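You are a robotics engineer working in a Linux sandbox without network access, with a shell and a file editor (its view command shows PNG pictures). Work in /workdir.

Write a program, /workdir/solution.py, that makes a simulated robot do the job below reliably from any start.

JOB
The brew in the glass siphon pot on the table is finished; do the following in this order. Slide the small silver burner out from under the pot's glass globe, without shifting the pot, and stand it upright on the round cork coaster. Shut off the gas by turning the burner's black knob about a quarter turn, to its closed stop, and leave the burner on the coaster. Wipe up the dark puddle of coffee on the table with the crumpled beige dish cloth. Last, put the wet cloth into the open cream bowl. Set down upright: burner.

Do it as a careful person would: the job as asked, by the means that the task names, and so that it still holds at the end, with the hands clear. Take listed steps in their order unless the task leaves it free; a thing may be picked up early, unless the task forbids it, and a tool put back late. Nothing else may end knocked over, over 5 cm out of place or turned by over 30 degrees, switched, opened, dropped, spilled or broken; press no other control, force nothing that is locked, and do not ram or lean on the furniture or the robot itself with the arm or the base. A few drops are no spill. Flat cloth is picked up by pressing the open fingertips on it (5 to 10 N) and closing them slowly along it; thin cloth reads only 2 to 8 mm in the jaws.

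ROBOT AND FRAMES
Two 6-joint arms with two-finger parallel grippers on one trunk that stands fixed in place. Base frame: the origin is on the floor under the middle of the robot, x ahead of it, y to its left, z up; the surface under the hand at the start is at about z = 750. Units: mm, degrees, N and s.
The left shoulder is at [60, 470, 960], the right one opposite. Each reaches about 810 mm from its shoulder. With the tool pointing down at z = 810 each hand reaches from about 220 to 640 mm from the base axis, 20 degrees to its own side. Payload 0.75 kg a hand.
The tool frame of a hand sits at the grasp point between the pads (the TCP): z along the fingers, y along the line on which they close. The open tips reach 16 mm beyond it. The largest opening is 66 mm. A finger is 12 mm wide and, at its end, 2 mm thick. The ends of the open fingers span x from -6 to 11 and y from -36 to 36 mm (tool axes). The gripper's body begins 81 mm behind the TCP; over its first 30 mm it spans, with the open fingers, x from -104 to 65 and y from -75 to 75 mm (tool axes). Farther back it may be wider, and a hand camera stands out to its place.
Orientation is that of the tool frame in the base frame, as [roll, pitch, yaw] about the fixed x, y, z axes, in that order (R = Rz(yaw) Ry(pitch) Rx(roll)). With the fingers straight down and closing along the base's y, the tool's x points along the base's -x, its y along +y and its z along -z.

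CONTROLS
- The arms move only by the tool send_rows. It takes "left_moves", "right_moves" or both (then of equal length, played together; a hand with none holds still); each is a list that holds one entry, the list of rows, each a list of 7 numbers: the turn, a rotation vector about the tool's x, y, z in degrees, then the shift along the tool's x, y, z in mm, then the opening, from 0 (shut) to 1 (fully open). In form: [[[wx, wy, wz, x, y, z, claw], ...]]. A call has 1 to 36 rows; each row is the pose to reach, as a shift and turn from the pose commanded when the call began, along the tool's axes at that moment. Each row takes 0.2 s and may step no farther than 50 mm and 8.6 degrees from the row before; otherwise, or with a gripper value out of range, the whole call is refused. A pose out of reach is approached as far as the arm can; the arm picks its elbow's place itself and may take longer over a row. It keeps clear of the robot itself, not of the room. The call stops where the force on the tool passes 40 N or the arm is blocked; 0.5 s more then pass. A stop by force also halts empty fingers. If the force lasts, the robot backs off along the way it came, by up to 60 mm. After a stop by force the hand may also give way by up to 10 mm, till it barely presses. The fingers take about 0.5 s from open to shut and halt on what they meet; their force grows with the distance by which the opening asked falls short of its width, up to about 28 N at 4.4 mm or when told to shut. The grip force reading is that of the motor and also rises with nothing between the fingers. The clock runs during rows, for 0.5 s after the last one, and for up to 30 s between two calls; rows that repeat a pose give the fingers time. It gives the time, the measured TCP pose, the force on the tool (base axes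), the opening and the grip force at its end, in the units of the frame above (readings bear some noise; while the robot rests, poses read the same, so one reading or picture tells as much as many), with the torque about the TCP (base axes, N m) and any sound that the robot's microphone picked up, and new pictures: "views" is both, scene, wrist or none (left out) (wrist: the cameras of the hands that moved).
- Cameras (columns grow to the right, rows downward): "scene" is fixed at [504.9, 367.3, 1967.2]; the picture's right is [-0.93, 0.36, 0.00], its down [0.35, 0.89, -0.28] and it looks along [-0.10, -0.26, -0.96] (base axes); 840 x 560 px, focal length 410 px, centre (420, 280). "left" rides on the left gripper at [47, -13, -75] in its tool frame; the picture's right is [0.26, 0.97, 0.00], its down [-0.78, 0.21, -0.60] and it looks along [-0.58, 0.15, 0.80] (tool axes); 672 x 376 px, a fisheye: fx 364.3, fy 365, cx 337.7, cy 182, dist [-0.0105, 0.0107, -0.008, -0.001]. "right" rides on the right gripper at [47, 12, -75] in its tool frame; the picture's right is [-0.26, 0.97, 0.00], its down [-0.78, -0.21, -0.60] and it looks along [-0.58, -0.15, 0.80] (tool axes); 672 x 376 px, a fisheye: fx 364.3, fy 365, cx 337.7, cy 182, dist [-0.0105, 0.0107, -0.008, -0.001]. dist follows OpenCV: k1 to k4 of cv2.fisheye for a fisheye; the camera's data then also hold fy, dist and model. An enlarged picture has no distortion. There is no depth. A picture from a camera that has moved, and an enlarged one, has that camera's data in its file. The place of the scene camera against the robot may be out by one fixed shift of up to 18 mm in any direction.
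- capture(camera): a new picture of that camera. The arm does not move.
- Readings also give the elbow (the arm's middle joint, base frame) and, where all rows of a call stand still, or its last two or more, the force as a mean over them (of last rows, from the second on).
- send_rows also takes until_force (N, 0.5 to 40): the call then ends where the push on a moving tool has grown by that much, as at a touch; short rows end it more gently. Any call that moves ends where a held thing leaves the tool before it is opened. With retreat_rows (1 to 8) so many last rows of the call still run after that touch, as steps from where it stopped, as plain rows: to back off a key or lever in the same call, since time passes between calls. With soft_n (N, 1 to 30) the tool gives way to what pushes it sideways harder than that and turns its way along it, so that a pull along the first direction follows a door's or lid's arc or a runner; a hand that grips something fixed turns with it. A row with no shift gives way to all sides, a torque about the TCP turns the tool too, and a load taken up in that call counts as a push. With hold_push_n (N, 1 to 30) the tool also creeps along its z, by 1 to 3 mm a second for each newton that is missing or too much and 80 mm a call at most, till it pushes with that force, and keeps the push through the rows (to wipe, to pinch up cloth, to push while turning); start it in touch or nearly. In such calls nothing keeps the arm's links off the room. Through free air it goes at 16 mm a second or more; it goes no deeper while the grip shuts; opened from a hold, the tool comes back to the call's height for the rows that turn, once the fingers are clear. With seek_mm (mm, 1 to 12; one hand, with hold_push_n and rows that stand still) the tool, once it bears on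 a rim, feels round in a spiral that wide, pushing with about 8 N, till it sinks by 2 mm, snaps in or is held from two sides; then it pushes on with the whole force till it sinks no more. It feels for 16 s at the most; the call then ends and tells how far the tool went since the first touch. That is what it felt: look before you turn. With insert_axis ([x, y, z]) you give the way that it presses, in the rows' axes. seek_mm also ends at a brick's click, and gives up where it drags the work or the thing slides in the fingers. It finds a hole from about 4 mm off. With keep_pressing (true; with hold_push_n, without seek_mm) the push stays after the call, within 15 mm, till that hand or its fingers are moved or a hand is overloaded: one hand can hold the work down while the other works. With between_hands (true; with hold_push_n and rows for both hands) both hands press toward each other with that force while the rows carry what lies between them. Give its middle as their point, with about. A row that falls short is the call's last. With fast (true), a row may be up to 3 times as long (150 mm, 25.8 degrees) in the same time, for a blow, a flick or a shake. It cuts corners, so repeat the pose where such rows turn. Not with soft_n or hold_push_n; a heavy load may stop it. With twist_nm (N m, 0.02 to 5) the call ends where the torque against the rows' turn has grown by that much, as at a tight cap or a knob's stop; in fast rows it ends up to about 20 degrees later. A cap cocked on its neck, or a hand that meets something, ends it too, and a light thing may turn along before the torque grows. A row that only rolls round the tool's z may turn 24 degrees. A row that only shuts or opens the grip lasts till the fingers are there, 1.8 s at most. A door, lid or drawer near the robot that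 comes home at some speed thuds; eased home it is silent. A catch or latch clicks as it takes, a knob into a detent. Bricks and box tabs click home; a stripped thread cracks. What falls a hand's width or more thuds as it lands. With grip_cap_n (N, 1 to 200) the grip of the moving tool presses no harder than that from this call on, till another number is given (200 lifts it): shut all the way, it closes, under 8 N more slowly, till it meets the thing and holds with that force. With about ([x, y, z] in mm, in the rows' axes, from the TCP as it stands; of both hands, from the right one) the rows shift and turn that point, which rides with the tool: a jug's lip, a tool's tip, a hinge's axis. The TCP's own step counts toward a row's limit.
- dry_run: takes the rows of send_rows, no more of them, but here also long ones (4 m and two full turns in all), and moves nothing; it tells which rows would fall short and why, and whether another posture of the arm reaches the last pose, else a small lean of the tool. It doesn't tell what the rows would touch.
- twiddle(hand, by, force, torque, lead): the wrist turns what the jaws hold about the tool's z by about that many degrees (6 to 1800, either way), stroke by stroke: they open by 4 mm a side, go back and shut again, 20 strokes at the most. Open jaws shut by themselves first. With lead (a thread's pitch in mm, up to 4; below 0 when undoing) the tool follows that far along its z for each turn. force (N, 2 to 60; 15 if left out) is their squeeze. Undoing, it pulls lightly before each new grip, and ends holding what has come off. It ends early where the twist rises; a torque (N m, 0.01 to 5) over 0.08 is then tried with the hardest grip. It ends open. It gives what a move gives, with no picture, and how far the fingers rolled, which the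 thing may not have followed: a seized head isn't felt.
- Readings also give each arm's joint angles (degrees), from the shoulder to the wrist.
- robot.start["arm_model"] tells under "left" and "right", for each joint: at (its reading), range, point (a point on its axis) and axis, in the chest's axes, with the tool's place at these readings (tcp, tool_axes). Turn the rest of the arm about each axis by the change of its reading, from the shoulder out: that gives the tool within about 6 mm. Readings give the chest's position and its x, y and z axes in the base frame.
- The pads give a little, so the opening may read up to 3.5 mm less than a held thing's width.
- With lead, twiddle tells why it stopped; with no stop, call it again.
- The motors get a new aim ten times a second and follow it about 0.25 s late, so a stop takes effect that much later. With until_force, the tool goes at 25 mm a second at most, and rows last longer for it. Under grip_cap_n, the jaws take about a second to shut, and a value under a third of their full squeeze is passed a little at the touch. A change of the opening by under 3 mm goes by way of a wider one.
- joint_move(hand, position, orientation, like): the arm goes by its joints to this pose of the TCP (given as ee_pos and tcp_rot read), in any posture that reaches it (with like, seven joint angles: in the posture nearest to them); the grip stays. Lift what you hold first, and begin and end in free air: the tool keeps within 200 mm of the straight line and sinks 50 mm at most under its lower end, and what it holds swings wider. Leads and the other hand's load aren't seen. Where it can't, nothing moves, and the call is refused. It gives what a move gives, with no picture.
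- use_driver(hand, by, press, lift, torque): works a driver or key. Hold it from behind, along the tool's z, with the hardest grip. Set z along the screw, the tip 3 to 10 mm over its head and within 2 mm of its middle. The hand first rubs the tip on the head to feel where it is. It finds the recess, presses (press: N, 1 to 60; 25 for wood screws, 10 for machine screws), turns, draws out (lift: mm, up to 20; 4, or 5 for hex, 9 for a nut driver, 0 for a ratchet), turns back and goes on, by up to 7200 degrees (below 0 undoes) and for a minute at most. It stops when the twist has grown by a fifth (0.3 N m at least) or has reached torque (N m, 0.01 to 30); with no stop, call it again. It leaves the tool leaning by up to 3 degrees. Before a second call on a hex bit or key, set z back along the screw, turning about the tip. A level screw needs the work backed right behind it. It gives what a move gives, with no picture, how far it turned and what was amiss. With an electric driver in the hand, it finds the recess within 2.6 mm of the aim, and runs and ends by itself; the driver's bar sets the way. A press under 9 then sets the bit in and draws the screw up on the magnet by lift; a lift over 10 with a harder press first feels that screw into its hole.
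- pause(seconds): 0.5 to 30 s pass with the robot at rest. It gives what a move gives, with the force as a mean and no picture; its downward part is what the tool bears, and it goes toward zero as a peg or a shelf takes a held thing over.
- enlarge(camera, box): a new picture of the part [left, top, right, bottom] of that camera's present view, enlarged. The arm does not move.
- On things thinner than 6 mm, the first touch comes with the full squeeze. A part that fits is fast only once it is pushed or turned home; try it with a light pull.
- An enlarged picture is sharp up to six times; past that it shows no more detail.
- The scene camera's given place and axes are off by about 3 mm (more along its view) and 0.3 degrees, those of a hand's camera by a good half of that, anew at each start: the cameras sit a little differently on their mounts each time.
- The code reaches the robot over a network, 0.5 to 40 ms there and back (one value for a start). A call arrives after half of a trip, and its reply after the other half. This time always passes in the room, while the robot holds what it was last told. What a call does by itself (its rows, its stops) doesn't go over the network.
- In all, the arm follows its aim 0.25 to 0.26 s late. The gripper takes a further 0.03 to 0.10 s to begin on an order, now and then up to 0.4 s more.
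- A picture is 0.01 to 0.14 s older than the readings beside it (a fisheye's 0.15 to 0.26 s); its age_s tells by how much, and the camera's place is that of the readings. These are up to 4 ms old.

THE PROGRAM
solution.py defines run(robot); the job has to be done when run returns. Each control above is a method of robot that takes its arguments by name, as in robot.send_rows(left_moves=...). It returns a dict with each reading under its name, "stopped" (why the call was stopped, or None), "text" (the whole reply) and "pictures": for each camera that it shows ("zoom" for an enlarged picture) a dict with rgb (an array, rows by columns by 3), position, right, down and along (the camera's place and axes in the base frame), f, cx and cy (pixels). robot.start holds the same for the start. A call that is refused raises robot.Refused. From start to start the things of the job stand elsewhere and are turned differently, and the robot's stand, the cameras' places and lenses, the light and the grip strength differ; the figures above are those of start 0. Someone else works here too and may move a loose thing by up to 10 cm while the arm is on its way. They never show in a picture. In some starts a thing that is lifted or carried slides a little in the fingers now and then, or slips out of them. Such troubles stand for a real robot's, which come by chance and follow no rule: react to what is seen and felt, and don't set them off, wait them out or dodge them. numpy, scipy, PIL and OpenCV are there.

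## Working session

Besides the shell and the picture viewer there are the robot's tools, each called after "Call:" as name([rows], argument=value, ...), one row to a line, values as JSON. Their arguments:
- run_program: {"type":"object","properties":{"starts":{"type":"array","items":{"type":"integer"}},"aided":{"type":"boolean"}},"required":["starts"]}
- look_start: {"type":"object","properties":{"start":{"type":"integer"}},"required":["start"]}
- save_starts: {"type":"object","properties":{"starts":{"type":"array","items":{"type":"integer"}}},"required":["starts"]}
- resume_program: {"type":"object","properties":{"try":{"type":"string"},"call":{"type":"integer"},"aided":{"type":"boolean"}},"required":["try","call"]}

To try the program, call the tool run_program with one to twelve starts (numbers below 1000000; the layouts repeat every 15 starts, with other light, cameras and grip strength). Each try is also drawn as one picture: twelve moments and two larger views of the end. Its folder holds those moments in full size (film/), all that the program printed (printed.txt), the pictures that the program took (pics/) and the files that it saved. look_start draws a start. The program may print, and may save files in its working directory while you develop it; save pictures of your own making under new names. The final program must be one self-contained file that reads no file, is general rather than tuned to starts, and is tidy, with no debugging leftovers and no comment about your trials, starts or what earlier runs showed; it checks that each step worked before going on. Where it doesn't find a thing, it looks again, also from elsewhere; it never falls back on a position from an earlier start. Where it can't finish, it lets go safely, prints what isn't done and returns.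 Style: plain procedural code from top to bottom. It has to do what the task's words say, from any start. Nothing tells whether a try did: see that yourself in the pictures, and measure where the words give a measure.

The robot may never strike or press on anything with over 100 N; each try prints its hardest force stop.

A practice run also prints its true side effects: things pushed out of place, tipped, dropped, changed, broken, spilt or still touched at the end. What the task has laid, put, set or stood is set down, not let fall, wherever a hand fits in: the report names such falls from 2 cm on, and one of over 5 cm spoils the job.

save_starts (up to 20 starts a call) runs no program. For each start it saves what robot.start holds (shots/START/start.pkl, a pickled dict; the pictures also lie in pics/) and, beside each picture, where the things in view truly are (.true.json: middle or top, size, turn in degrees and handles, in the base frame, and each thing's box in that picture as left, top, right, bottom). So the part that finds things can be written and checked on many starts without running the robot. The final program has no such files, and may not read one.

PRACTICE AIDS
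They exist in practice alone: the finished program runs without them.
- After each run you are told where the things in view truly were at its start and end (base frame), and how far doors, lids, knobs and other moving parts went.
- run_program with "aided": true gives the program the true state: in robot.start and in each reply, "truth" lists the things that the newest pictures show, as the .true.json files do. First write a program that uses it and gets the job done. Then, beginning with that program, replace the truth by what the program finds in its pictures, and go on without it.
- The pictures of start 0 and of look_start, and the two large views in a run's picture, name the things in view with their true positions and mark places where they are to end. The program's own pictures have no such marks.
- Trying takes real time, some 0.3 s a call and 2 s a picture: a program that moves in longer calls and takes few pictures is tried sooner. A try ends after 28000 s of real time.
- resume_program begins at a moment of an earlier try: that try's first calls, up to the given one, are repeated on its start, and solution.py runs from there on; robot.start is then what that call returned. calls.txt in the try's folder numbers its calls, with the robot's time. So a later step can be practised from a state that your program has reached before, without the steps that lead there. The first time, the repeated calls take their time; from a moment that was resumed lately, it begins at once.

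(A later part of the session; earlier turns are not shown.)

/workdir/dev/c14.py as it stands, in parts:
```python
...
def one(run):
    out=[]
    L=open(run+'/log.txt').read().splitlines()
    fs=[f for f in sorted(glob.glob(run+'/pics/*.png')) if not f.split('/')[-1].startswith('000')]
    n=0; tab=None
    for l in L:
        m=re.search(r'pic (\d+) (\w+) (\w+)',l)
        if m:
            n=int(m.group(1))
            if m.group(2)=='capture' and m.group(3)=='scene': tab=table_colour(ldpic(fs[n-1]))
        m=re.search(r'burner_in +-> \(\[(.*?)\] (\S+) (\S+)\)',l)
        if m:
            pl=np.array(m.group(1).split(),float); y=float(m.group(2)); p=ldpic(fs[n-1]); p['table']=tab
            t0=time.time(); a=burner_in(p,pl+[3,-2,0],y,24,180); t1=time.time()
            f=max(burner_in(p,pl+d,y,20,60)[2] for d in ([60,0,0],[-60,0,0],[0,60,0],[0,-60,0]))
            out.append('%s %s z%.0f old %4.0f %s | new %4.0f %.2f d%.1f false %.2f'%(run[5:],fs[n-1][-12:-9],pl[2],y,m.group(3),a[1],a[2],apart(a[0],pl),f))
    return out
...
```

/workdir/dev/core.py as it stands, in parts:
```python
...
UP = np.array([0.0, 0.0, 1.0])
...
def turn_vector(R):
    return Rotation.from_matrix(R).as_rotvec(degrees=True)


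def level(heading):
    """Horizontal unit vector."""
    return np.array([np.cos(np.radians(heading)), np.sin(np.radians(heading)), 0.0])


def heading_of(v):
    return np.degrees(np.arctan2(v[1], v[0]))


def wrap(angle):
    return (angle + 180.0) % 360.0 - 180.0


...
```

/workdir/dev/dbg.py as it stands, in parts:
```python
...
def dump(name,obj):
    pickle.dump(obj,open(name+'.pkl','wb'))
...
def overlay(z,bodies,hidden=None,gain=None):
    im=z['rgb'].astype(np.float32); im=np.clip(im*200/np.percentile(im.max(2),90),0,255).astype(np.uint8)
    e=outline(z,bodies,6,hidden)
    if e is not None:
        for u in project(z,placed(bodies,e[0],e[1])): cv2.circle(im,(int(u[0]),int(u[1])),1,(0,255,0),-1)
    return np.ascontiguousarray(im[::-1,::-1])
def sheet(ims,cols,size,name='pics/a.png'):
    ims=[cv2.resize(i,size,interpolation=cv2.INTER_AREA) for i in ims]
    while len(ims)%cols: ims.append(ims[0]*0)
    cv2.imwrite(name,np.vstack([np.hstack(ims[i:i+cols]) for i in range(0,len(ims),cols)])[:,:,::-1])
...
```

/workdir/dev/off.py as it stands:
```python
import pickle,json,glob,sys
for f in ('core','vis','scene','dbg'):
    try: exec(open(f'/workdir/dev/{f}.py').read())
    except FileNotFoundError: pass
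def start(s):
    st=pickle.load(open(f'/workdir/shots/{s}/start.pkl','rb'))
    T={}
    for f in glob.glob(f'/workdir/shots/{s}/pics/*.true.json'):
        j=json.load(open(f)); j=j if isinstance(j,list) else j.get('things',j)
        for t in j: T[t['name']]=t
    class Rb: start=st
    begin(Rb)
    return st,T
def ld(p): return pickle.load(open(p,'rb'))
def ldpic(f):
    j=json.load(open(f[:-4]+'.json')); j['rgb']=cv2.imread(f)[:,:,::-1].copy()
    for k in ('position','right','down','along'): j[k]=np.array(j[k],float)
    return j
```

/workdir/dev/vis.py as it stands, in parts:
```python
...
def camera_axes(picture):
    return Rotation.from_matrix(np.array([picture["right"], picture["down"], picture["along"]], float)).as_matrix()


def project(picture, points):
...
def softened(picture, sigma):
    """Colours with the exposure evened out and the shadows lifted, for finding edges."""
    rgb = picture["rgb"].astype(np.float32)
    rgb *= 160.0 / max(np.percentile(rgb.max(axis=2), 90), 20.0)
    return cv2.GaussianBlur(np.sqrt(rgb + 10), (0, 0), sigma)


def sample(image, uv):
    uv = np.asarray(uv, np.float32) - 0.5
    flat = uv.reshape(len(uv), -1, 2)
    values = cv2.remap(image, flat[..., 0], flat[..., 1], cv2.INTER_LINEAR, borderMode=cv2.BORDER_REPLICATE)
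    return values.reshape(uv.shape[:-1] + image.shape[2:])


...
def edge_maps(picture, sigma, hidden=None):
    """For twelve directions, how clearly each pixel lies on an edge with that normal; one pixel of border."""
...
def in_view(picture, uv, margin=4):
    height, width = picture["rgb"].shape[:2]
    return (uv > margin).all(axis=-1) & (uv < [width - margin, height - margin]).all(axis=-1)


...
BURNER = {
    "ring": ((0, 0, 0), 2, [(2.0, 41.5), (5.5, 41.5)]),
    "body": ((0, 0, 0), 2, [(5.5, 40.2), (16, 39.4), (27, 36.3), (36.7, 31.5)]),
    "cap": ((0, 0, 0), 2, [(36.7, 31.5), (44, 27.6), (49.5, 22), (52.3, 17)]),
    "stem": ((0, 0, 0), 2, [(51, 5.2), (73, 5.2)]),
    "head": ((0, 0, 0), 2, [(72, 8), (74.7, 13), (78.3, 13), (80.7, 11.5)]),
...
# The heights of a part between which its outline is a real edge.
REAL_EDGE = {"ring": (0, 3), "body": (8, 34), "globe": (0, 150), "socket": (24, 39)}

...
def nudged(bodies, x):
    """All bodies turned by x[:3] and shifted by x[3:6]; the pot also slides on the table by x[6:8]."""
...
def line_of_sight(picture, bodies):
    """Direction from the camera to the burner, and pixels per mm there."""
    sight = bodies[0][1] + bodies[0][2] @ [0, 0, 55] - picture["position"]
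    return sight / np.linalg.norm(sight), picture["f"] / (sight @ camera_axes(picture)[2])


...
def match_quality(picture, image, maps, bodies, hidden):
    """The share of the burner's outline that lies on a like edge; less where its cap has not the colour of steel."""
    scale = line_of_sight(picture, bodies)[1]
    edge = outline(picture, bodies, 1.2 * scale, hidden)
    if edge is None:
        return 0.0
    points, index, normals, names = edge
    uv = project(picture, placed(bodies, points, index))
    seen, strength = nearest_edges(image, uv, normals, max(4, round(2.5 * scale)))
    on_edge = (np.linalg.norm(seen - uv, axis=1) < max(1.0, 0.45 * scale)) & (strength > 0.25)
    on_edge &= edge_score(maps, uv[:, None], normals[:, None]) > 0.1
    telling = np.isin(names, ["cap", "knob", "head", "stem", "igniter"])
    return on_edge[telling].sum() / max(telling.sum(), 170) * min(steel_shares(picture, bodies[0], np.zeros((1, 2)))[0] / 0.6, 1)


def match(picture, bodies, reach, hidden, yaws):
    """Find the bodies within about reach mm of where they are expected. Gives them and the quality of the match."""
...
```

```bash
cd /workdir; cat > dev/d10.py <<'E'
import os,time; os.environ['OMP_NUM_THREADS']='1'; os.environ['OPENBLAS_NUM_THREADS']='1'
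exec(open('/workdir/dev/off.py').read())
cv2.setNumThreads(1)
part=int(sys.argv[1]); rng=np.random.default_rng(part+5)
fs=[f for f in sorted(glob.glob('runs/0[12]*/see*.pkl')) if '014_start3/see' not in f]
top=lambda b:b[0][1]+55*b[0][2][:,2]
out=[]
for f in fs[part::2]:
    d=ld(f); z=d['z']; ax=camera_axes(z); far=d['reach']>20
    if not far:
        t=time.time(); b,q=match(z,d['b0'],10,d['hid'],(0,)); t=time.time()-t
        out.append(('P' if '023_start10' not in f else 'W',f,d['q'],q,np.linalg.norm(top(b)-top(d['b'])),t))
    if d['q']>.5 and (far or rng.random()<.4):
        a=rng.uniform(-10,190) ; r=rng.uniform(55,85) if far else rng.uniform(28,45)
        b0=nudged(d['b'],np.r_[0,0,0,r*(np.cos(np.radians(a))*ax[0]+np.sin(np.radians(a))*ax[1])])
        b,q=match(z,b0,20,d['hid'],(0,)); e=np.linalg.norm(top(b)-top(d['b']))
        if e>6: out.append(('N',f,d['q'],q,e,0))
pickle.dump(out,open(f'/tmp/neg/r{part}.pkl','wb'))
E
time (python3 dev/d10.py 0 & python3 dev/d10.py 1; wait); python3 - <<'E'
import pickle,numpy as np
R=[x for p in (0,1) for x in pickle.load(open(f'/tmp/neg/r{p}.pkl','rb'))]
f=lambda x:f'{x[1][5:-4]} {x[2]:.2f}->{x[3]:.2f} e{x[4]:.1f}'
P=[x for x in R if x[0]=='P']; N=[x for x in R if x[0]=='N']
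print(len(P),len(N),'t',np.mean([x[5] for x in P]))
print('low P',[f(x) for x in sorted(P,key=lambda x:x[3])[:12]])
print('err P',[f(x) for x in sorted(P,key=lambda x:-x[4])[:12]])
print('high N',[f(x) for x in sorted(N,key=lambda x:-x[3])[:12]])
print('W',[f(x) for x in R if x[0]=='W'])
E
```

```text
250 154 t 1.2980944328308106
low P ['021_start4/see6 0.29->0.08 e1.5', '021_start4/see7 0.33->0.08 e14.0', '019_start3/see7 0.22->0.08 e18.4', '019_start3/see8 0.30->0.08 e26.0', '021_start12/see13 0.50->0.39 e0.1', '014_start1/see6 0.47->0.42 e0.0', '019_start3/see2 0.53->0.42 e1.4', '022_start26/see16 0.53->0.42 e0.5', '021_start12/see17 0.56->0.43 e0.1', '021_start26/see3 0.57->0.43 e0.0', '014_start1/see9 0.56->0.44 e0.2', '021_start12/see16 0.55->0.44 e0.0']
err P ['019_start3/see8 0.30->0.08 e26.0', '019_start3/see7 0.22->0.08 e18.4', '021_start4/see7 0.33->0.08 e14.0', '013_start0/see8 0.59->0.56 e5.9', '014_start1/see12 0.60->0.47 e4.9', '022_start4/see18 0.68->0.63 e4.8', '022_start7/see7 0.65->0.59 e4.8', '022_start4/see15 0.67->0.53 e4.6', '019_start3/see19 0.51->0.48 e4.5', '021_start11/see15 0.63->0.46 e4.4', '021_start12/see15 0.75->0.64 e4.4', '022_start26/see12 0.69->0.50 e4.3']
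high N ['022_start10/see4 0.64->0.37 e7.0', '022_start7/see13 0.64->0.34 e29.2', '013_start0/see13 0.61->0.29 e33.0', '020_start8/see20 0.53->0.27 e18.3', '020_start5/see3 0.58->0.27 e13.6', '014_start1/see4 0.64->0.26 e19.6', '022_start6/see10 0.71->0.26 e87.3', '022_start7/see19 0.70->0.26 e43.4', '022_start10/see7 0.73->0.26 e42.8', '022_start10/see8 0.54->0.26 e27.9', '021_start11/see10 0.61->0.26 e70.2', '021_start12/see17 0.56->0.25 e29.2']
W ['023_start10/see3 0.43->0.10 e7.1', '023_start10/see5 0.38->0.17 e20.3', '023_start10/see7 0.50->0.22 e18.0', '023_start10/see2 0.34->0.10 e10.1', '023_start10/see4 0.47->0.12 e22.0', '023_start10/see6 0.48->0.17 e10.3', '023_start10/see8 0.42->0.15 e13.0']
real	4m28.001s
user	8m34.404s
sys	0m14.503s
```

```bash
cd /workdir; cat > dev/d11.py <<'E'
import os,time; os.environ['OMP_NUM_THREADS']='1'; os.environ['OPENBLAS_NUM_THREADS']='1'
exec(open('/workdir/dev/off.py').read())
cv2.setNumThreads(1)
part=int(sys.argv[1])
R=[x for p in (0,1) for x in ld(f'/tmp/neg/r{p}.pkl')]
top=lambda b:b[0][1]+55*b[0][2][:,2]
for x in [x for x in R if x[0]=='P' and x[4]>1.5 and x[2]>.4][part::2]:
    f=x[1]; d=ld(f); z=d['z']; sc=line_of_sight(z,d['b'])[1]
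    q0=match_quality(z,softened(z,1.0),edge_maps(z,max(1,.25*sc),d['hid']),d['b'],d['hid'])
    s=f'{f[5:-4]} oldsol {q0:.2f} | r10 {x[3]:.2f} e{x[4]:.1f}'
    for reach in (6,16):
        b,q=match(z,d['b0'],reach,d['hid'],(0,)); s+=f' | r{reach} {q:.2f} e{np.linalg.norm(top(b)-top(d["b"])):.1f} dz {(top(b)-top(d["b"]))@z["along"]:.1f}'
    print(s,flush=True)
E
time (python3 dev/d11.py 0 >/tmp/o0 & python3 dev/d11.py 1 >/tmp/o1; wait); cat /tmp/o0 /tmp/o1
```

```text
013_start0/see8 oldsol 0.52 | r10 0.56 e5.9 | r6 0.51 e0.0 dz 0.0 | r16 0.56 e5.9 dz 5.8
020_start11/see4 oldsol 0.56 | r10 0.56 e2.4 | r6 0.56 e0.0 dz 0.0 | r16 0.56 e2.4 dz -1.7
021_start11/see15 oldsol 0.52 | r10 0.46 e4.4 | r6 0.52 e0.0 dz 0.0 | r16 0.46 e4.4 dz 4.3
022_start10/see8 oldsol 0.42 | r10 0.46 e3.0 | r6 0.48 e1.2 dz 1.2 | r16 0.46 e3.0 dz 2.9
022_start26/see7 oldsol 0.67 | r10 0.66 e2.3 | r6 0.68 e2.4 dz 2.3 | r16 0.66 e2.3 dz 2.3
022_start4/see18 oldsol 0.58 | r10 0.63 e4.8 | r6 0.59 e4.5 dz 4.5 | r16 0.63 e4.8 dz 4.8
022_start9/see16 oldsol 0.59 | r10 0.60 e3.7 | r6 0.60 e0.0 dz -0.0 | r16 0.60 e3.7 dz 3.6
022_start9/see21 oldsol 0.62 | r10 0.54 e3.9 | r6 0.62 e0.0 dz 0.0 | r16 0.54 e3.9 dz 3.7
014_start1/see12 oldsol 0.48 | r10 0.47 e4.9 | r6 0.48 e0.0 dz 0.0 | r16 0.47 e4.9 dz 4.9
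020_start8/see7 oldsol 0.42 | r10 0.56 e2.6 | r6 0.42 e0.0 dz 0.0 | r16 0.56 e2.6 dz 2.6
021_start12/see15 oldsol 0.61 | r10 0.64 e4.4 | r6 0.62 e0.0 dz 0.0 | r16 0.64 e4.4 dz 4.4
022_start26/see14 oldsol 0.57 | r10 0.58 e4.2 | r6 0.58 e4.1 dz -4.1 | r16 0.58 e4.2 dz -4.1
022_start4/see15 oldsol 0.55 | r10 0.53 e4.6 | r6 0.55 e0.0 dz 0.0 | r16 0.53 e4.6 dz -4.5
022_start6/see11 oldsol 0.53 | r10 0.50 e2.9 | r6 0.53 e0.0 dz 0.0 | r16 0.50 e2.9 dz 2.9
019_start3/see19 oldsol 0.44 | r10 0.48 e4.5 | r6 0.46 e0.0 dz 0.0 | r16 0.48 e4.5 dz -4.3
020_start8/see21 oldsol 0.55 | r10 0.50 e3.6 | r6 0.55 e0.0 dz 0.0 | r16 0.50 e3.6 dz 3.6
021_start12/see14 oldsol 0.61 | r10 0.61 e3.8 | r6 0.61 e3.8 dz 3.8 | r16 0.61 e3.8 dz 3.8
022_start26/see11 oldsol 0.53 | r10 0.55 e4.3 | r6 0.54 e0.0 dz -0.0 | r16 0.55 e4.3 dz 4.2
022_start4/see12 oldsol 0.54 | r10 0.48 e3.6 | r6 0.54 e0.0 dz 0.0 | r16 0.48 e3.6 dz 3.5
022_start7/see7 oldsol 0.55 | r10 0.59 e4.8 | r6 0.55 e0.0 dz 0.0 | r16 0.59 e4.8 dz 4.7
022_start9/see18 oldsol 0.50 | r10 0.53 e3.2 | r6 0.54 e3.2 dz -3.0 | r16 0.53 e3.2 dz -3.0
022_start9/see23 oldsol 0.58 | r10 0.62 e3.3 | r6 0.58 e0.0 dz 0.0 | r16 0.62 e3.3 dz 3.3
019_start11/see12 oldsol 0.56 | r10 0.53 e3.7 | r6 0.56 e0.0 dz 0.0 | r16 0.53 e3.7 dz -3.7
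021_start11/see4 oldsol 0.50 | r10 0.55 e2.5 | r6 0.50 e2.1 dz -1.2 | r16 0.55 e2.5 dz -1.7
022_start26/see12 oldsol 0.57 | r10 0.50 e4.3 | r6 0.58 e0.0 dz 0.0 | r16 0.50 e4.3 dz 4.2
022_start4/see13 oldsol 0.41 | r10 0.58 e3.3 | r6 0.41 e0.0 dz 0.0 | r16 0.58 e3.3 dz -3.2
022_start4/see4 oldsol 0.47 | r10 0.52 e1.5 | r6 0.47 e0.0 dz 0.0 | r16 0.52 e1.5 dz -1.0
022_start9/see15 oldsol 0.56 | r10 0.54 e3.7 | r6 0.56 e0.0 dz 0.0 | r16 0.54 e3.7 dz 3.6
real	0m34.330s
user	1m5.393s
sys	0m2.483s
```

```bash
cd /workdir; cat > dev/d12.py <<'E'
exec(open('/workdir/dev/off.py').read())
ims=[]
for n in ('022_start26/see12','022_start4/see13','022_start9/see23'):
    d=ld(f'runs/{n}.pkl'); z=d['z']
    for reach in (6,16):
        b,q=match(z,d['b0'],reach,d['hid'],(0,)); im=overlay(z,b,d['hid']); cv2.putText(im,'%.2f d%.1f'%(q,(b[0][1]+55*b[0][2][:,2]-z['position'])@z['along']),(10,40),0,1.2,(255,0,0),3); ims.append(im)
sheet(ims[0::2]+ims[1::2],3,(672,672))
E
python3 dev/d12.py
```

```text
(no output)
```

View /workdir/pics/a.png

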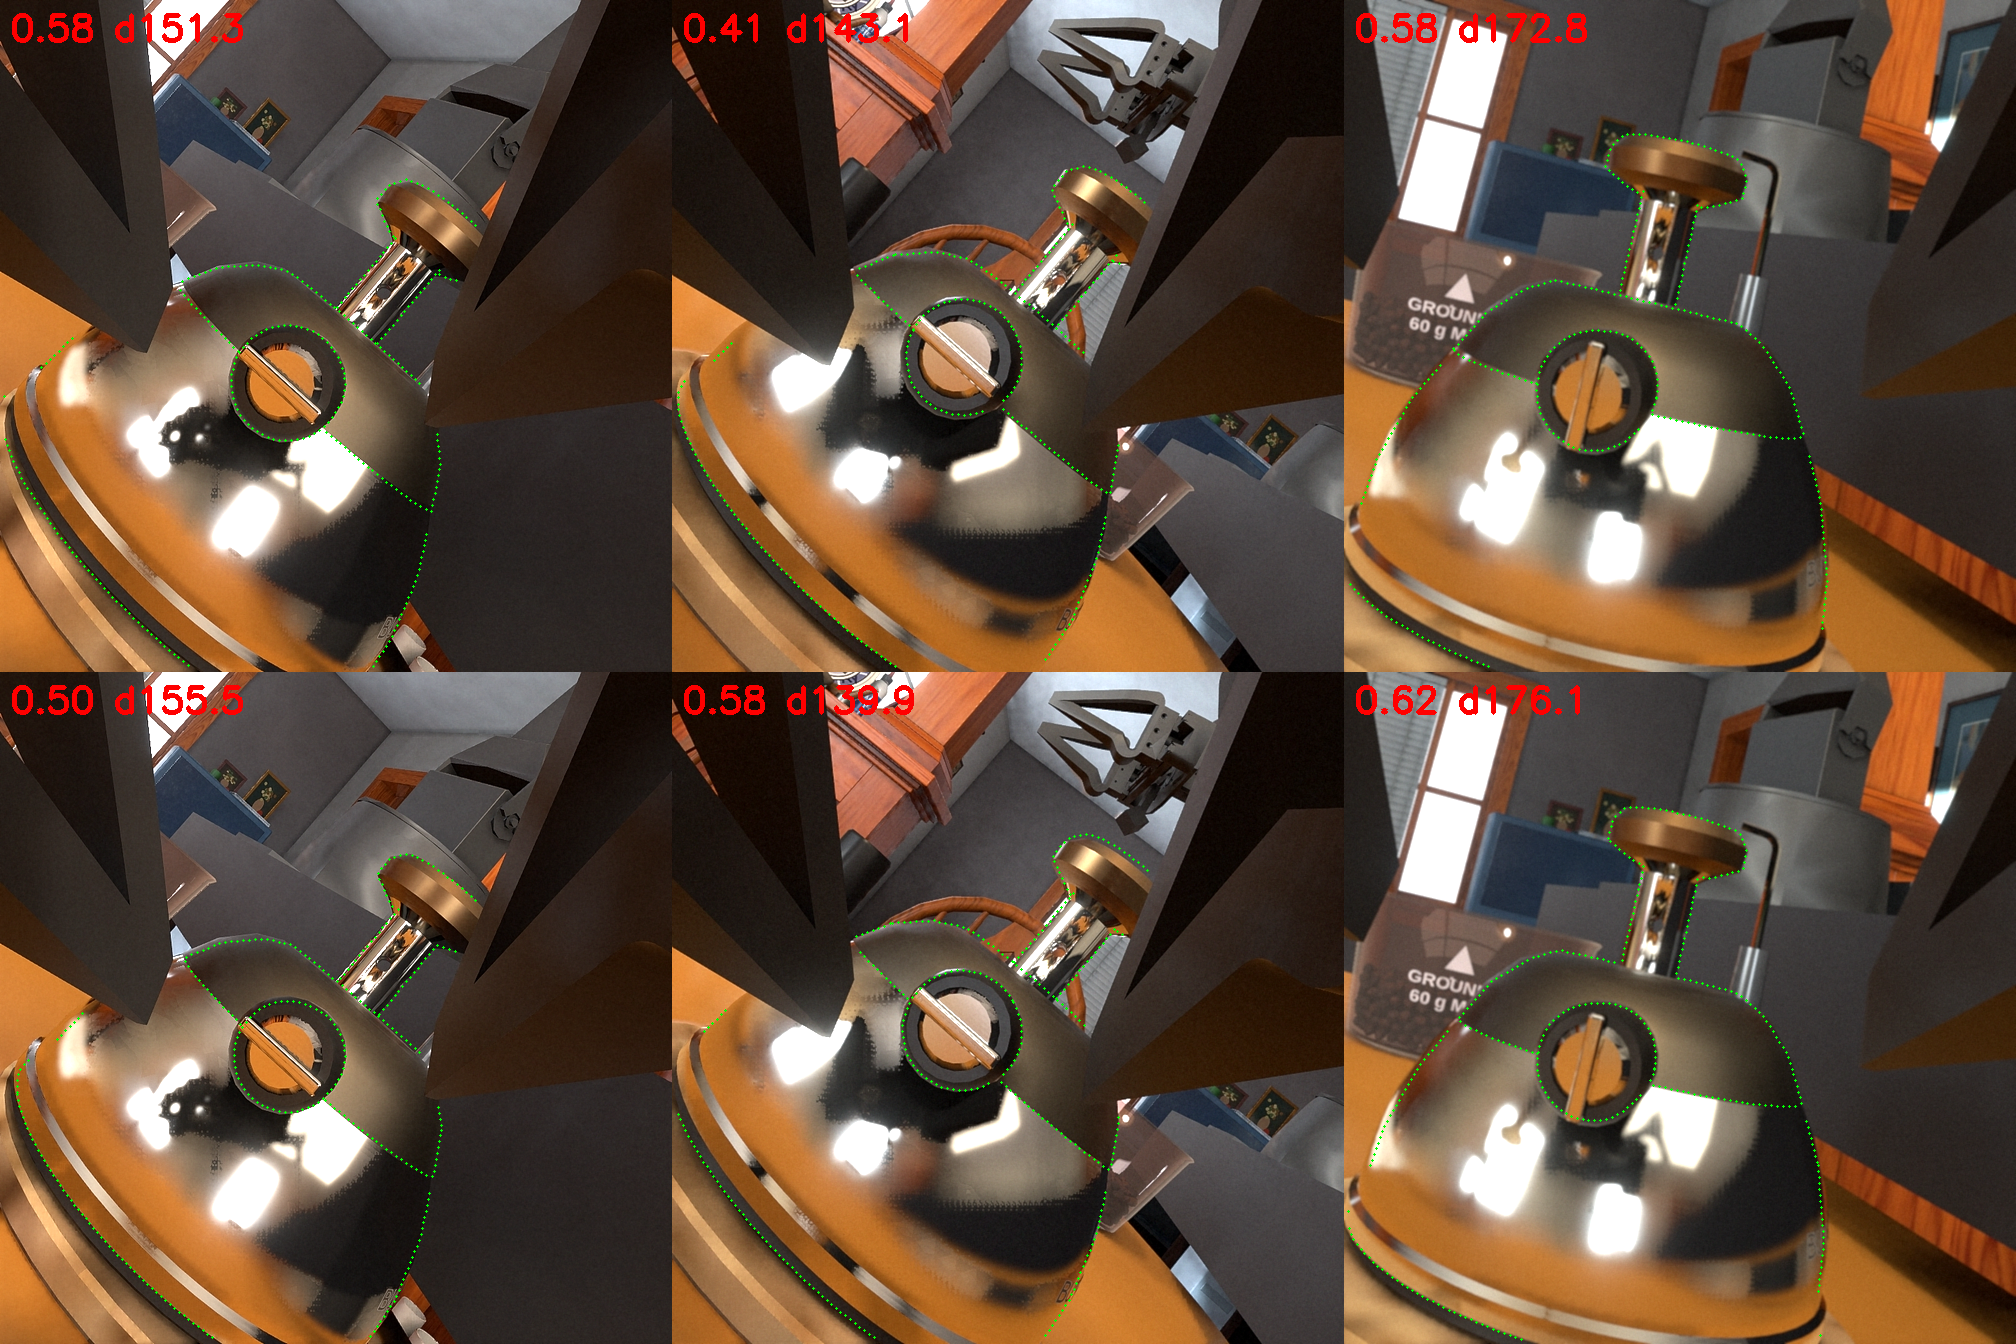

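```bash
cd /workdir; cat > dev/d13.py <<'E'
import os,time; os.environ['OMP_NUM_THREADS']='1'; os.environ['OPENBLAS_NUM_THREADS']='1'
exec(open('/workdir/dev/off.py').read())
REAL_EDGE['ring']=(0,0)
fs=[f for f in sorted(glob.glob('runs/02[012]*/see*.pkl'))]
hs=np.arange(-5,10,.1); rows=[]; top=lambda b:b[0][1]+55*b[0][2][:,2]
for f in fs[::2]:
    d=ld(f); z=d['z']
    if d['reach']>20 or d['q']<.5 or len(d['b'])>1: continue
    _,p,R=d['b'][0]; tw=heading_of((z['position']-p)@R)
    if abs(wrap(tw-90))>30: continue
    b,q=match(z,d['b0'],10,d['hid'],(0,)); _,p,R=b[0]
    pts=np.array([[41*level(tw+a)+h*UP for a in range(-60,61,4)] for h in hs])@R.T+p
    uv=project(z,pts); ok=in_view(z,uv).all(0)
    if ok.sum()<4: continue
    pr=np.median(sample(softened(z,.8),uv)[:,ok,0],axis=1); rows.append(pr)
    g=np.gradient(pr); lo=hs[np.argmin(np.where(hs<3,g,0))]; hi=hs[np.argmax(np.where((hs>lo)&(hs<lo+4),g,0))]
    s=(z['position']-p)@R
    print(f[5:-4],'q %.2f'%q,'dz %.1f'%((top(b)-top(d['b']))@z['along']),'band %.1f %.1f'%(lo,hi),'elev %.0f'%np.degrees(np.arctan2(s[2],np.hypot(*s[:2])-41)),'tilt',turn_vector(R)[:2].round(1))
im=np.array(rows).T[::-1]; cv2.imwrite('pics/a.png',cv2.resize(np.clip((im**2-10)*1.3,0,255).astype(np.uint8),None,fx=25,fy=4,interpolation=cv2.INTER_NEAREST))
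E
python3 dev/d13.py; grep -h -A12 -i '"name": ".*burner' shots/0/pics/*scene.true.json | tr -d ' \n' | head -c 600
```

```text
020_start13/see10 q 0.57 dz -0.4 band -0.5 2.0 elev 26 tilt [-0.1 -3.4]
020_start13/see12 q 0.49 dz -0.5 band -0.0 2.0 elev 19 tilt [ 1.2 -4.7]
020_start13/see7 q 0.55 dz -0.6 band -0.6 2.1 elev 26 tilt [ 0.6 -4.5]
020_start13/see9 q 0.56 dz -4.6 band 1.8 3.9 elev 19 tilt [ 2.  -3.2]
020_start5/see10 q 0.54 dz -3.6 band 1.5 3.5 elev 19 tilt [3.7 2.5]
020_start5/see12 q 0.59 dz -0.3 band -0.4 2.0 elev 23 tilt [2.1 2.5]
020_start5/see16 q 0.56 dz -0.9 band -3.2 0.8 elev 22 tilt [2.5 2.9]
020_start8/see15 q 0.56 dz -3.9 band 1.6 3.6 elev 20 tilt [1.8 0.8]
020_start8/see17 q 0.51 dz -2.7 band 1.2 3.2 elev 23 tilt [1.9 1.1]
020_start8/see19 q 0.55 dz -3.0 band 0.9 3.1 elev 22 tilt [1.9 1.1]
020_start8/see20 q 0.57 dz -3.3 band 1.5 3.6 elev 23 tilt [2. 1.]
021_start11/see12 q 0.56 dz 1.4 band 0.9 3.0 elev 23 tilt [1.2 0.9]
021_start11/see14 q 0.53 dz -3.5 band 1.6 3.6 elev 21 tilt [1.4 1.1]
021_start11/see16 q 0.48 dz 0.8 band 1.2 3.4 elev 24 tilt [1.1 1.2]
021_start12/see11 q 0.59 dz -3.4 band 1.1 3.7 elev 20 tilt [ 2.2 -2. ]
021_start12/see13 q 0.50 dz -2.6 band -0.9 3.1 elev 24 tilt [ 1.3 -1.6]
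021_start12/see15 q 0.60 dz 1.0 band -1.3 2.0 elev 23 tilt [ 1.4 -1.9]
021_start12/see17 q 0.47 dz -3.0 band -1.4 1.8 elev 24 tilt [ 1.2 -1.4]
022_start10/see12 q 0.52 dz -3.0 band 1.3 3.3 elev 20 tilt [ 2.8 -1.8]
022_start10/see14 q 0.56 dz -0.1 band -0.9 1.9 elev 25 tilt [ 0.1 -2.6]
022_start10/see16 q 0.54 dz -3.5 band 1.0 3.4 elev 23 tilt [ 2.8 -1.8]
022_start10/see18 q 0.51 dz -3.6 band -1.8 -0.6 elev 18 tilt [ 3.  -1.8]
022_start26/see12 q 0.61 dz 1.3 band -0.0 3.1 elev 22 tilt [1.2 0.9]
022_start26/see14 q 0.62 dz -3.1 band -0.2 3.3 elev 20 tilt [1.  0.8]
022_start26/see16 q 0.48 dz -3.1 band -1.5 1.8 elev 22 tilt [0.7 1.3]
022_start4/see11 q 0.53 dz -3.1 band 1.3 3.2 elev 21 tilt [ 1.2 -0.3]
022_start4/see17 q 0.54 dz 2.8 band -1.4 0.7 elev 21 tilt [-0.4 -0.2]
022_start6/see17 q 0.56 dz 0.3 band 1.4 3.4 elev 25 tilt [-1.7 -2.6]
022_start6/see19 q 0.54 dz 1.0 band -1.8 1.9 elev 23 tilt [-1.2 -2.9]
022_start6/see20 q 0.52 dz 0.5 band 1.3 3.4 elev 24 tilt [-1.3 -2.4]
022_start7/see10 q 0.57 dz -0.1 band -0.8 1.9 elev 24 tilt [0.9 0.4]
022_start7/see14 q 0.54 dz -1.1 band -0.3 2.4 elev 25 tilt [1.5 0.9]
022_start7/see16 q 0.56 dz -0.2 band -0.8 1.9 elev 24 tilt [1.1 0.5]
022_start7/see8 q 0.63 dz -2.5 band 0.3 2.8 elev 24 tilt [2.9 1.2]
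022_start9/see15 q 0.55 dz 0.8 band 1.3 3.3 elev 20 tilt [-0.7  2.7]
022_start9/see17 q 0.59 dz 1.0 band 0.8 2.9 elev 25 tilt [-1.3  2.9]
022_start9/see19 q 0.53 dz -1.8 band 0.7 2.8 elev 23 tilt [-1.5  3. ]
022_start9/see20 q 0.57 dz 1.0 band 1.4 3.2 elev 19 tilt [-0.5  2.8]
022_start9/see22 q 0.60 dz 1.0 band 0.8 2.9 elev 25 tilt [-1.3  3.2]
{"time_s":0.0,"things":[{"name":"butaneburner","centre":[530.0,30.0,792.0],"size":[83.0,83.0,83.0],"yaw":-180.0,"tilt":0,"foot_top_z":[750.0,833.0],"box":[360,283,387,304]},{"name":"coaster","centre":[347.0,-11.0,753.0],"size":[100.0,100.0,6.0],"yaw":-107.0,"tilt":0,"foot_top_z":[750.0,756.0],"box":[408,243,440,274]},{"name":"gasknob","centre":[530.0,67.0,789.0],"handles":[[530.0,69.0,789.0]],"moves":"turns","axis":[0.0,1.0,0.0],"pivot":[530.0,61.0,789.0],"now":90.0,"shut_open":[0.0,120.0],"box":[373,296,379,303]},{"name":"beigedishcloth","centre":[496.0,389.0,761.0],"corners":[[459.0,255.0,75
```

```bash
cd /workdir; cat > dev/d14.py <<'E'
import os,time; os.environ['OMP_NUM_THREADS']='1'; os.environ['OPENBLAS_NUM_THREADS']='1'
exec(open('/workdir/dev/off.py').read())
cv2.setNumThreads(1)
mode=sys.argv[1]
B=dict(BURNER)
if mode=='two':
    B['ring']=((0,0,0),2,[(3.2,41.5),(5.5,41.5)]); B['sole']=((0,0,0),2,[(0.4,39),(3.2,39)]); REAL_EDGE.update(ring=(0,4),sole=(0,1))
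fs=[f for f in sorted(glob.glob('runs/02[012]*/see*.pkl'))]
top=lambda b:b[0][1]+55*b[0][2][:,2]; S=[]
for f in fs[::2]:
    d=ld(f); z=d['z']
    if d['reach']>20 or d['q']<.5 or len(d['b'])>1: continue
    _,p,R=d['b'][0]; tw=heading_of((z['position']-p)@R)
    if abs(wrap(tw-90))>30: continue
    r=[]
    for dz in (-5,5):
        b0=nudged([(B,p,R)],np.r_[0,0,0,dz*np.array(z['along'])]); b,q=match(z,b0,10,d['hid'],(0,)); r+=[q,(top(b)-top(d['b']))@z['along']]
    S.append(r); print(f[5:-4],np.round(r,2).tolist(),flush=True)
S=np.array(S); print(mode,'q %.3f'%S[:,[0,2]].mean(),'dz %.2f'%S[:,[1,3]].mean(),'disagree',np.sum(abs(S[:,1]-S[:,3])>1.5),len(S))
E
time (python3 dev/d14.py one >/tmp/o0 & python3 dev/d14.py two >/tmp/o1; wait); paste /tmp/o0 /tmp/o1
```

```text
020_start13/see10 [0.59, -0.0, 0.59, 0.0]	020_start13/see10 [0.52, -3.03, 0.52, -3.02]
020_start13/see12 [0.53, -0.17, 0.46, -0.17]	020_start13/see12 [0.49, -3.84, 0.49, -3.83]
020_start13/see7 [0.57, 0.09, 0.57, 0.07]	020_start13/see7 [0.58, -0.19, 0.49, -2.87]
020_start13/see9 [0.5, 0.73, 0.53, -4.99]	020_start13/see9 [0.48, -3.59, 0.47, -3.6]
020_start5/see10 [0.52, -0.1, 0.51, -0.06]	020_start5/see10 [0.55, -3.56, 0.54, -3.5]
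020_start5/see12 [0.61, -0.07, 0.59, -0.01]	020_start5/see12 [0.5, -3.08, 0.5, -3.1]
020_start5/see14 [0.61, -0.06, 0.6, -0.06]	020_start5/see14 [0.55, -3.6, 0.54, -3.44]
020_start5/see16 [0.58, -0.03, 0.58, -0.0]	020_start5/see16 [0.53, 5.19, 0.5, -2.52]
020_start8/see15 [0.54, -0.04, 0.53, -0.02]	020_start8/see15 [0.54, -3.02, 0.36, 6.01]
020_start8/see17 [0.46, -0.02, 0.45, 0.02]	020_start8/see17 [0.49, -2.4, 0.44, 0.96]
020_start8/see19 [0.49, 0.05, 0.46, -0.04]	020_start8/see19 [0.54, -2.95, 0.53, -2.95]
020_start8/see20 [0.46, 0.15, 0.47, 0.09]	020_start8/see20 [0.52, -2.34, 0.43, 0.86]
021_start11/see12 [0.52, -0.01, 0.52, 0.03]	021_start11/see12 [0.57, 1.5, 0.55, 1.5]
021_start11/see14 [0.57, -0.02, 0.56, -0.04]	021_start11/see14 [0.51, -3.06, 0.52, -3.04]
021_start11/see16 [0.52, -0.02, 0.42, 3.54]	021_start11/see16 [0.46, 1.37, 0.43, 1.34]
021_start12/see11 [0.56, 0.06, 0.56, 0.06]	021_start12/see11 [0.59, -2.96, 0.59, -2.97]
021_start12/see13 [0.39, 0.12, 0.39, 0.04]	021_start12/see13 [0.52, -2.13, 0.51, -2.11]
021_start12/see15 [0.6, -0.01, 0.61, 4.43]	021_start12/see15 [0.61, 1.35, 0.59, 1.37]
021_start12/see17 [0.42, -0.4, 0.41, -0.54]	021_start12/see17 [0.47, -2.76, 0.47, -2.76]
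022_start10/see12 [0.56, -0.0, 0.56, -0.01]	022_start10/see12 [0.5, -3.2, 0.55, 1.7]
022_start10/see14 [0.57, 0.01, 0.58, -0.0]	022_start10/see14 [0.54, 0.72, 0.55, -2.73]
022_start10/see16 [0.59, 0.03, 0.63, 0.14]	022_start10/see16 [0.59, -2.89, 0.57, -2.9]
022_start10/see18 [0.5, -0.02, 0.51, -0.02]	022_start10/see18 [0.51, -3.49, 0.51, -3.49]
022_start26/see12 [0.6, -0.03, 0.55, 4.68]	022_start26/see12 [0.6, 1.49, 0.59, 1.49]
022_start26/see14 [0.59, 0.07, 0.58, 0.15]	022_start26/see14 [0.62, -3.19, 0.63, -3.16]
022_start26/see16 [0.44, -0.01, 0.41, -0.01]	022_start26/see16 [0.47, -2.71, 0.47, -2.72]
022_start4/see11 [0.5, -0.0, 0.51, -0.0]	022_start4/see11 [0.53, 2.63, 0.55, -2.95]
022_start4/see15 [0.58, 0.14, 0.58, 0.01]	022_start4/see15 [0.59, -3.18, 0.56, -3.86]
022_start4/see17 [0.53, -0.0, 0.54, -0.02]	022_start4/see17 [0.53, -3.39, 0.53, -3.43]
022_start6/see15 [0.57, 0.05, 0.57, 0.01]	022_start6/see15 [0.56, -2.94, 0.55, -2.84]
022_start6/see17 [0.59, -0.13, 0.45, 3.56]	022_start6/see17 [0.52, 1.29, 0.5, 1.33]
022_start6/see19 [0.55, -0.45, 0.57, 0.31]	022_start6/see19 [0.53, 1.54, 0.52, 1.53]
022_start6/see20 [0.53, 0.01, 0.4, 3.96]	022_start6/see20 [0.47, 1.28, 0.47, 1.29]
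022_start7/see10 [0.54, -0.02, 0.55, 0.0]	022_start7/see10 [0.55, -2.63, 0.55, -2.65]
022_start7/see14 [0.61, -0.01, 0.6, -0.0]	022_start7/see14 [0.58, 0.69, 0.53, 0.68]
022_start7/see16 [0.57, -0.05, 0.58, -0.05]	022_start7/see16 [0.52, 0.69, 0.49, -2.73]
022_start7/see18 [0.53, -0.2, 0.52, -0.1]	022_start7/see18 [0.56, -3.11, 0.54, -3.04]
022_start7/see21 [0.5, -0.44, 0.49, -0.35]	022_start7/see21 [0.53, 0.63, 0.53, -3.2]
022_start7/see8 [0.64, -0.05, 0.62, 0.05]	022_start7/see8 [0.62, -3.07, 0.62, -3.06]
022_start9/see15 [0.56, 0.1, 0.54, 0.24]	022_start9/see15 [0.55, 0.56, 0.55, 0.55]
022_start9/see17 [0.55, 3.06, 0.54, 3.06]	022_start9/see17 [0.59, 0.81, 0.58, 0.85]
022_start9/see19 [0.52, -0.01, 0.51, -0.0]	022_start9/see19 [0.54, -2.17, 0.43, 1.04]
022_start9/see20 [0.6, 0.01, 0.6, 0.02]	022_start9/see20 [0.59, 0.57, 0.58, 0.55]
022_start9/see22 [0.56, 0.07, 0.56, 0.03]	022_start9/see22 [0.58, 0.89, 0.59, 0.87]
one q 0.538 dz 0.23 disagree 6 44	two q 0.531 dz -1.29 disagree 11 44
real	2m4.183s
user	3m45.631s
sys	0m6.519s
```

```bash
cd /workdir; sed -i 's/    "ring": ((0, 0, 0), 2, \[(2.0, 41.5), (5.5, 41.5)\]),/    "sole": ((0, 0, 0), 2, [(0.4, 39), (3.2, 39)]),\n    "ring": ((0, 0, 0), 2, [(3.2, 41.5), (5.5, 41.5)]),/; s/REAL_EDGE = {"ring": (0, 3),/REAL_EDGE = {"sole": (0, 1), "ring": (0, 4),/' dev/vis.py
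sed -i 's/    telling = np.isin(names, \["cap", "knob", "head", "stem", "igniter"\])/    telling = np.isin(names, TEL)/' dev/vis.py
python3 - <<'E'
s=open('/workdir/dev/d14.py').read()
s=s.replace("if mode=='two':","TEL=['cap','knob','head','stem','igniter']+(['ring','sole'] if mode=='one' else ['ring','sole','body'])\nif 0:")
open('/workdir/dev/d14.py','w').write(s)
E
time (python3 dev/d14.py one >/tmp/o0 & python3 dev/d14.py two >/tmp/o1; wait); paste /tmp/o0 /tmp/o1 | awk '{gsub(/[\[\],]/,""); print}' | awk '($3-$5>1.5||$5-$3>1.5||$8-$10>1.5||$10-$8>1.5||NR==45)'
```

```text
020_start8/see15 0.56 -3.02 0.48 9.71	020_start8/see15 0.56 -3.02 0.47 9.71
020_start8/see17 0.57 -2.4 0.43 0.96	020_start8/see17 0.59 -2.4 0.43 0.96
020_start8/see20 0.6 -2.34 0.43 0.86	020_start8/see20 0.61 -2.34 0.42 0.86
021_start11/see16 0.5 1.37 0.52 17.42	021_start11/see16 0.52 1.37 0.5 1.34
022_start10/see14 0.49 0.72 0.57 -2.73	022_start10/see14 0.5 0.72 0.58 -2.73
022_start6/see20 0.51 1.29 0.55 13.2	022_start6/see20 0.53 1.29 0.55 13.2
022_start7/see14 0.55 -3.01 0.52 9.24	022_start7/see14 0.55 -3.01 0.5 9.24
022_start9/see19 0.64 -2.17 0.44 1.04	022_start9/see19 0.65 -2.17 0.44 1.04
one q 0.561 dz -1.20 disagree 8 44	two q 0.570 dz -1.38 disagree 7 44
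real	2m9.661s
user	4m7.937s
sys	0m6.702s
```

```bash
cd /workdir; cat > dev/d12.py <<'E'
exec(open('/workdir/dev/off.py').read())
TEL=['cap','knob','head','stem','igniter','ring','sole']
ims=[]
for n in ('022_start6/see20','021_start11/see16','022_start7/see14'):
    d=ld(f'runs/{n}.pkl'); z=d['z']; _,p,R=d['b'][0]
    for dz in (-5,5):
        b,q=match(z,nudged([(BURNER,p,R)],np.r_[0,0,0,dz*np.array(z['along'])]),10,d['hid'],(0,)); im=overlay(z,b,d['hid']); cv2.putText(im,'%.2f d%.1f'%(q,(b[0][1]+55*b[0][2][:,2]-z['position'])@z['along']),(10,40),0,1.2,(255,0,0),3); ims.append(im); print(turn_vector(b[0][2]))
sheet(ims[0::2]+ims[1::2],3,(600,600))
E
python3 dev/d12.py
```

```text
[ -1.5  -2.4 -23.3]
[ -1.5  -3.6 -20.3]
[  0.9   1.4 -26.3]
[  2.7  -1.2 -22.3]
[ 3.4  1.2 35. ]
[ 1.4 -1.6 34.4]
```

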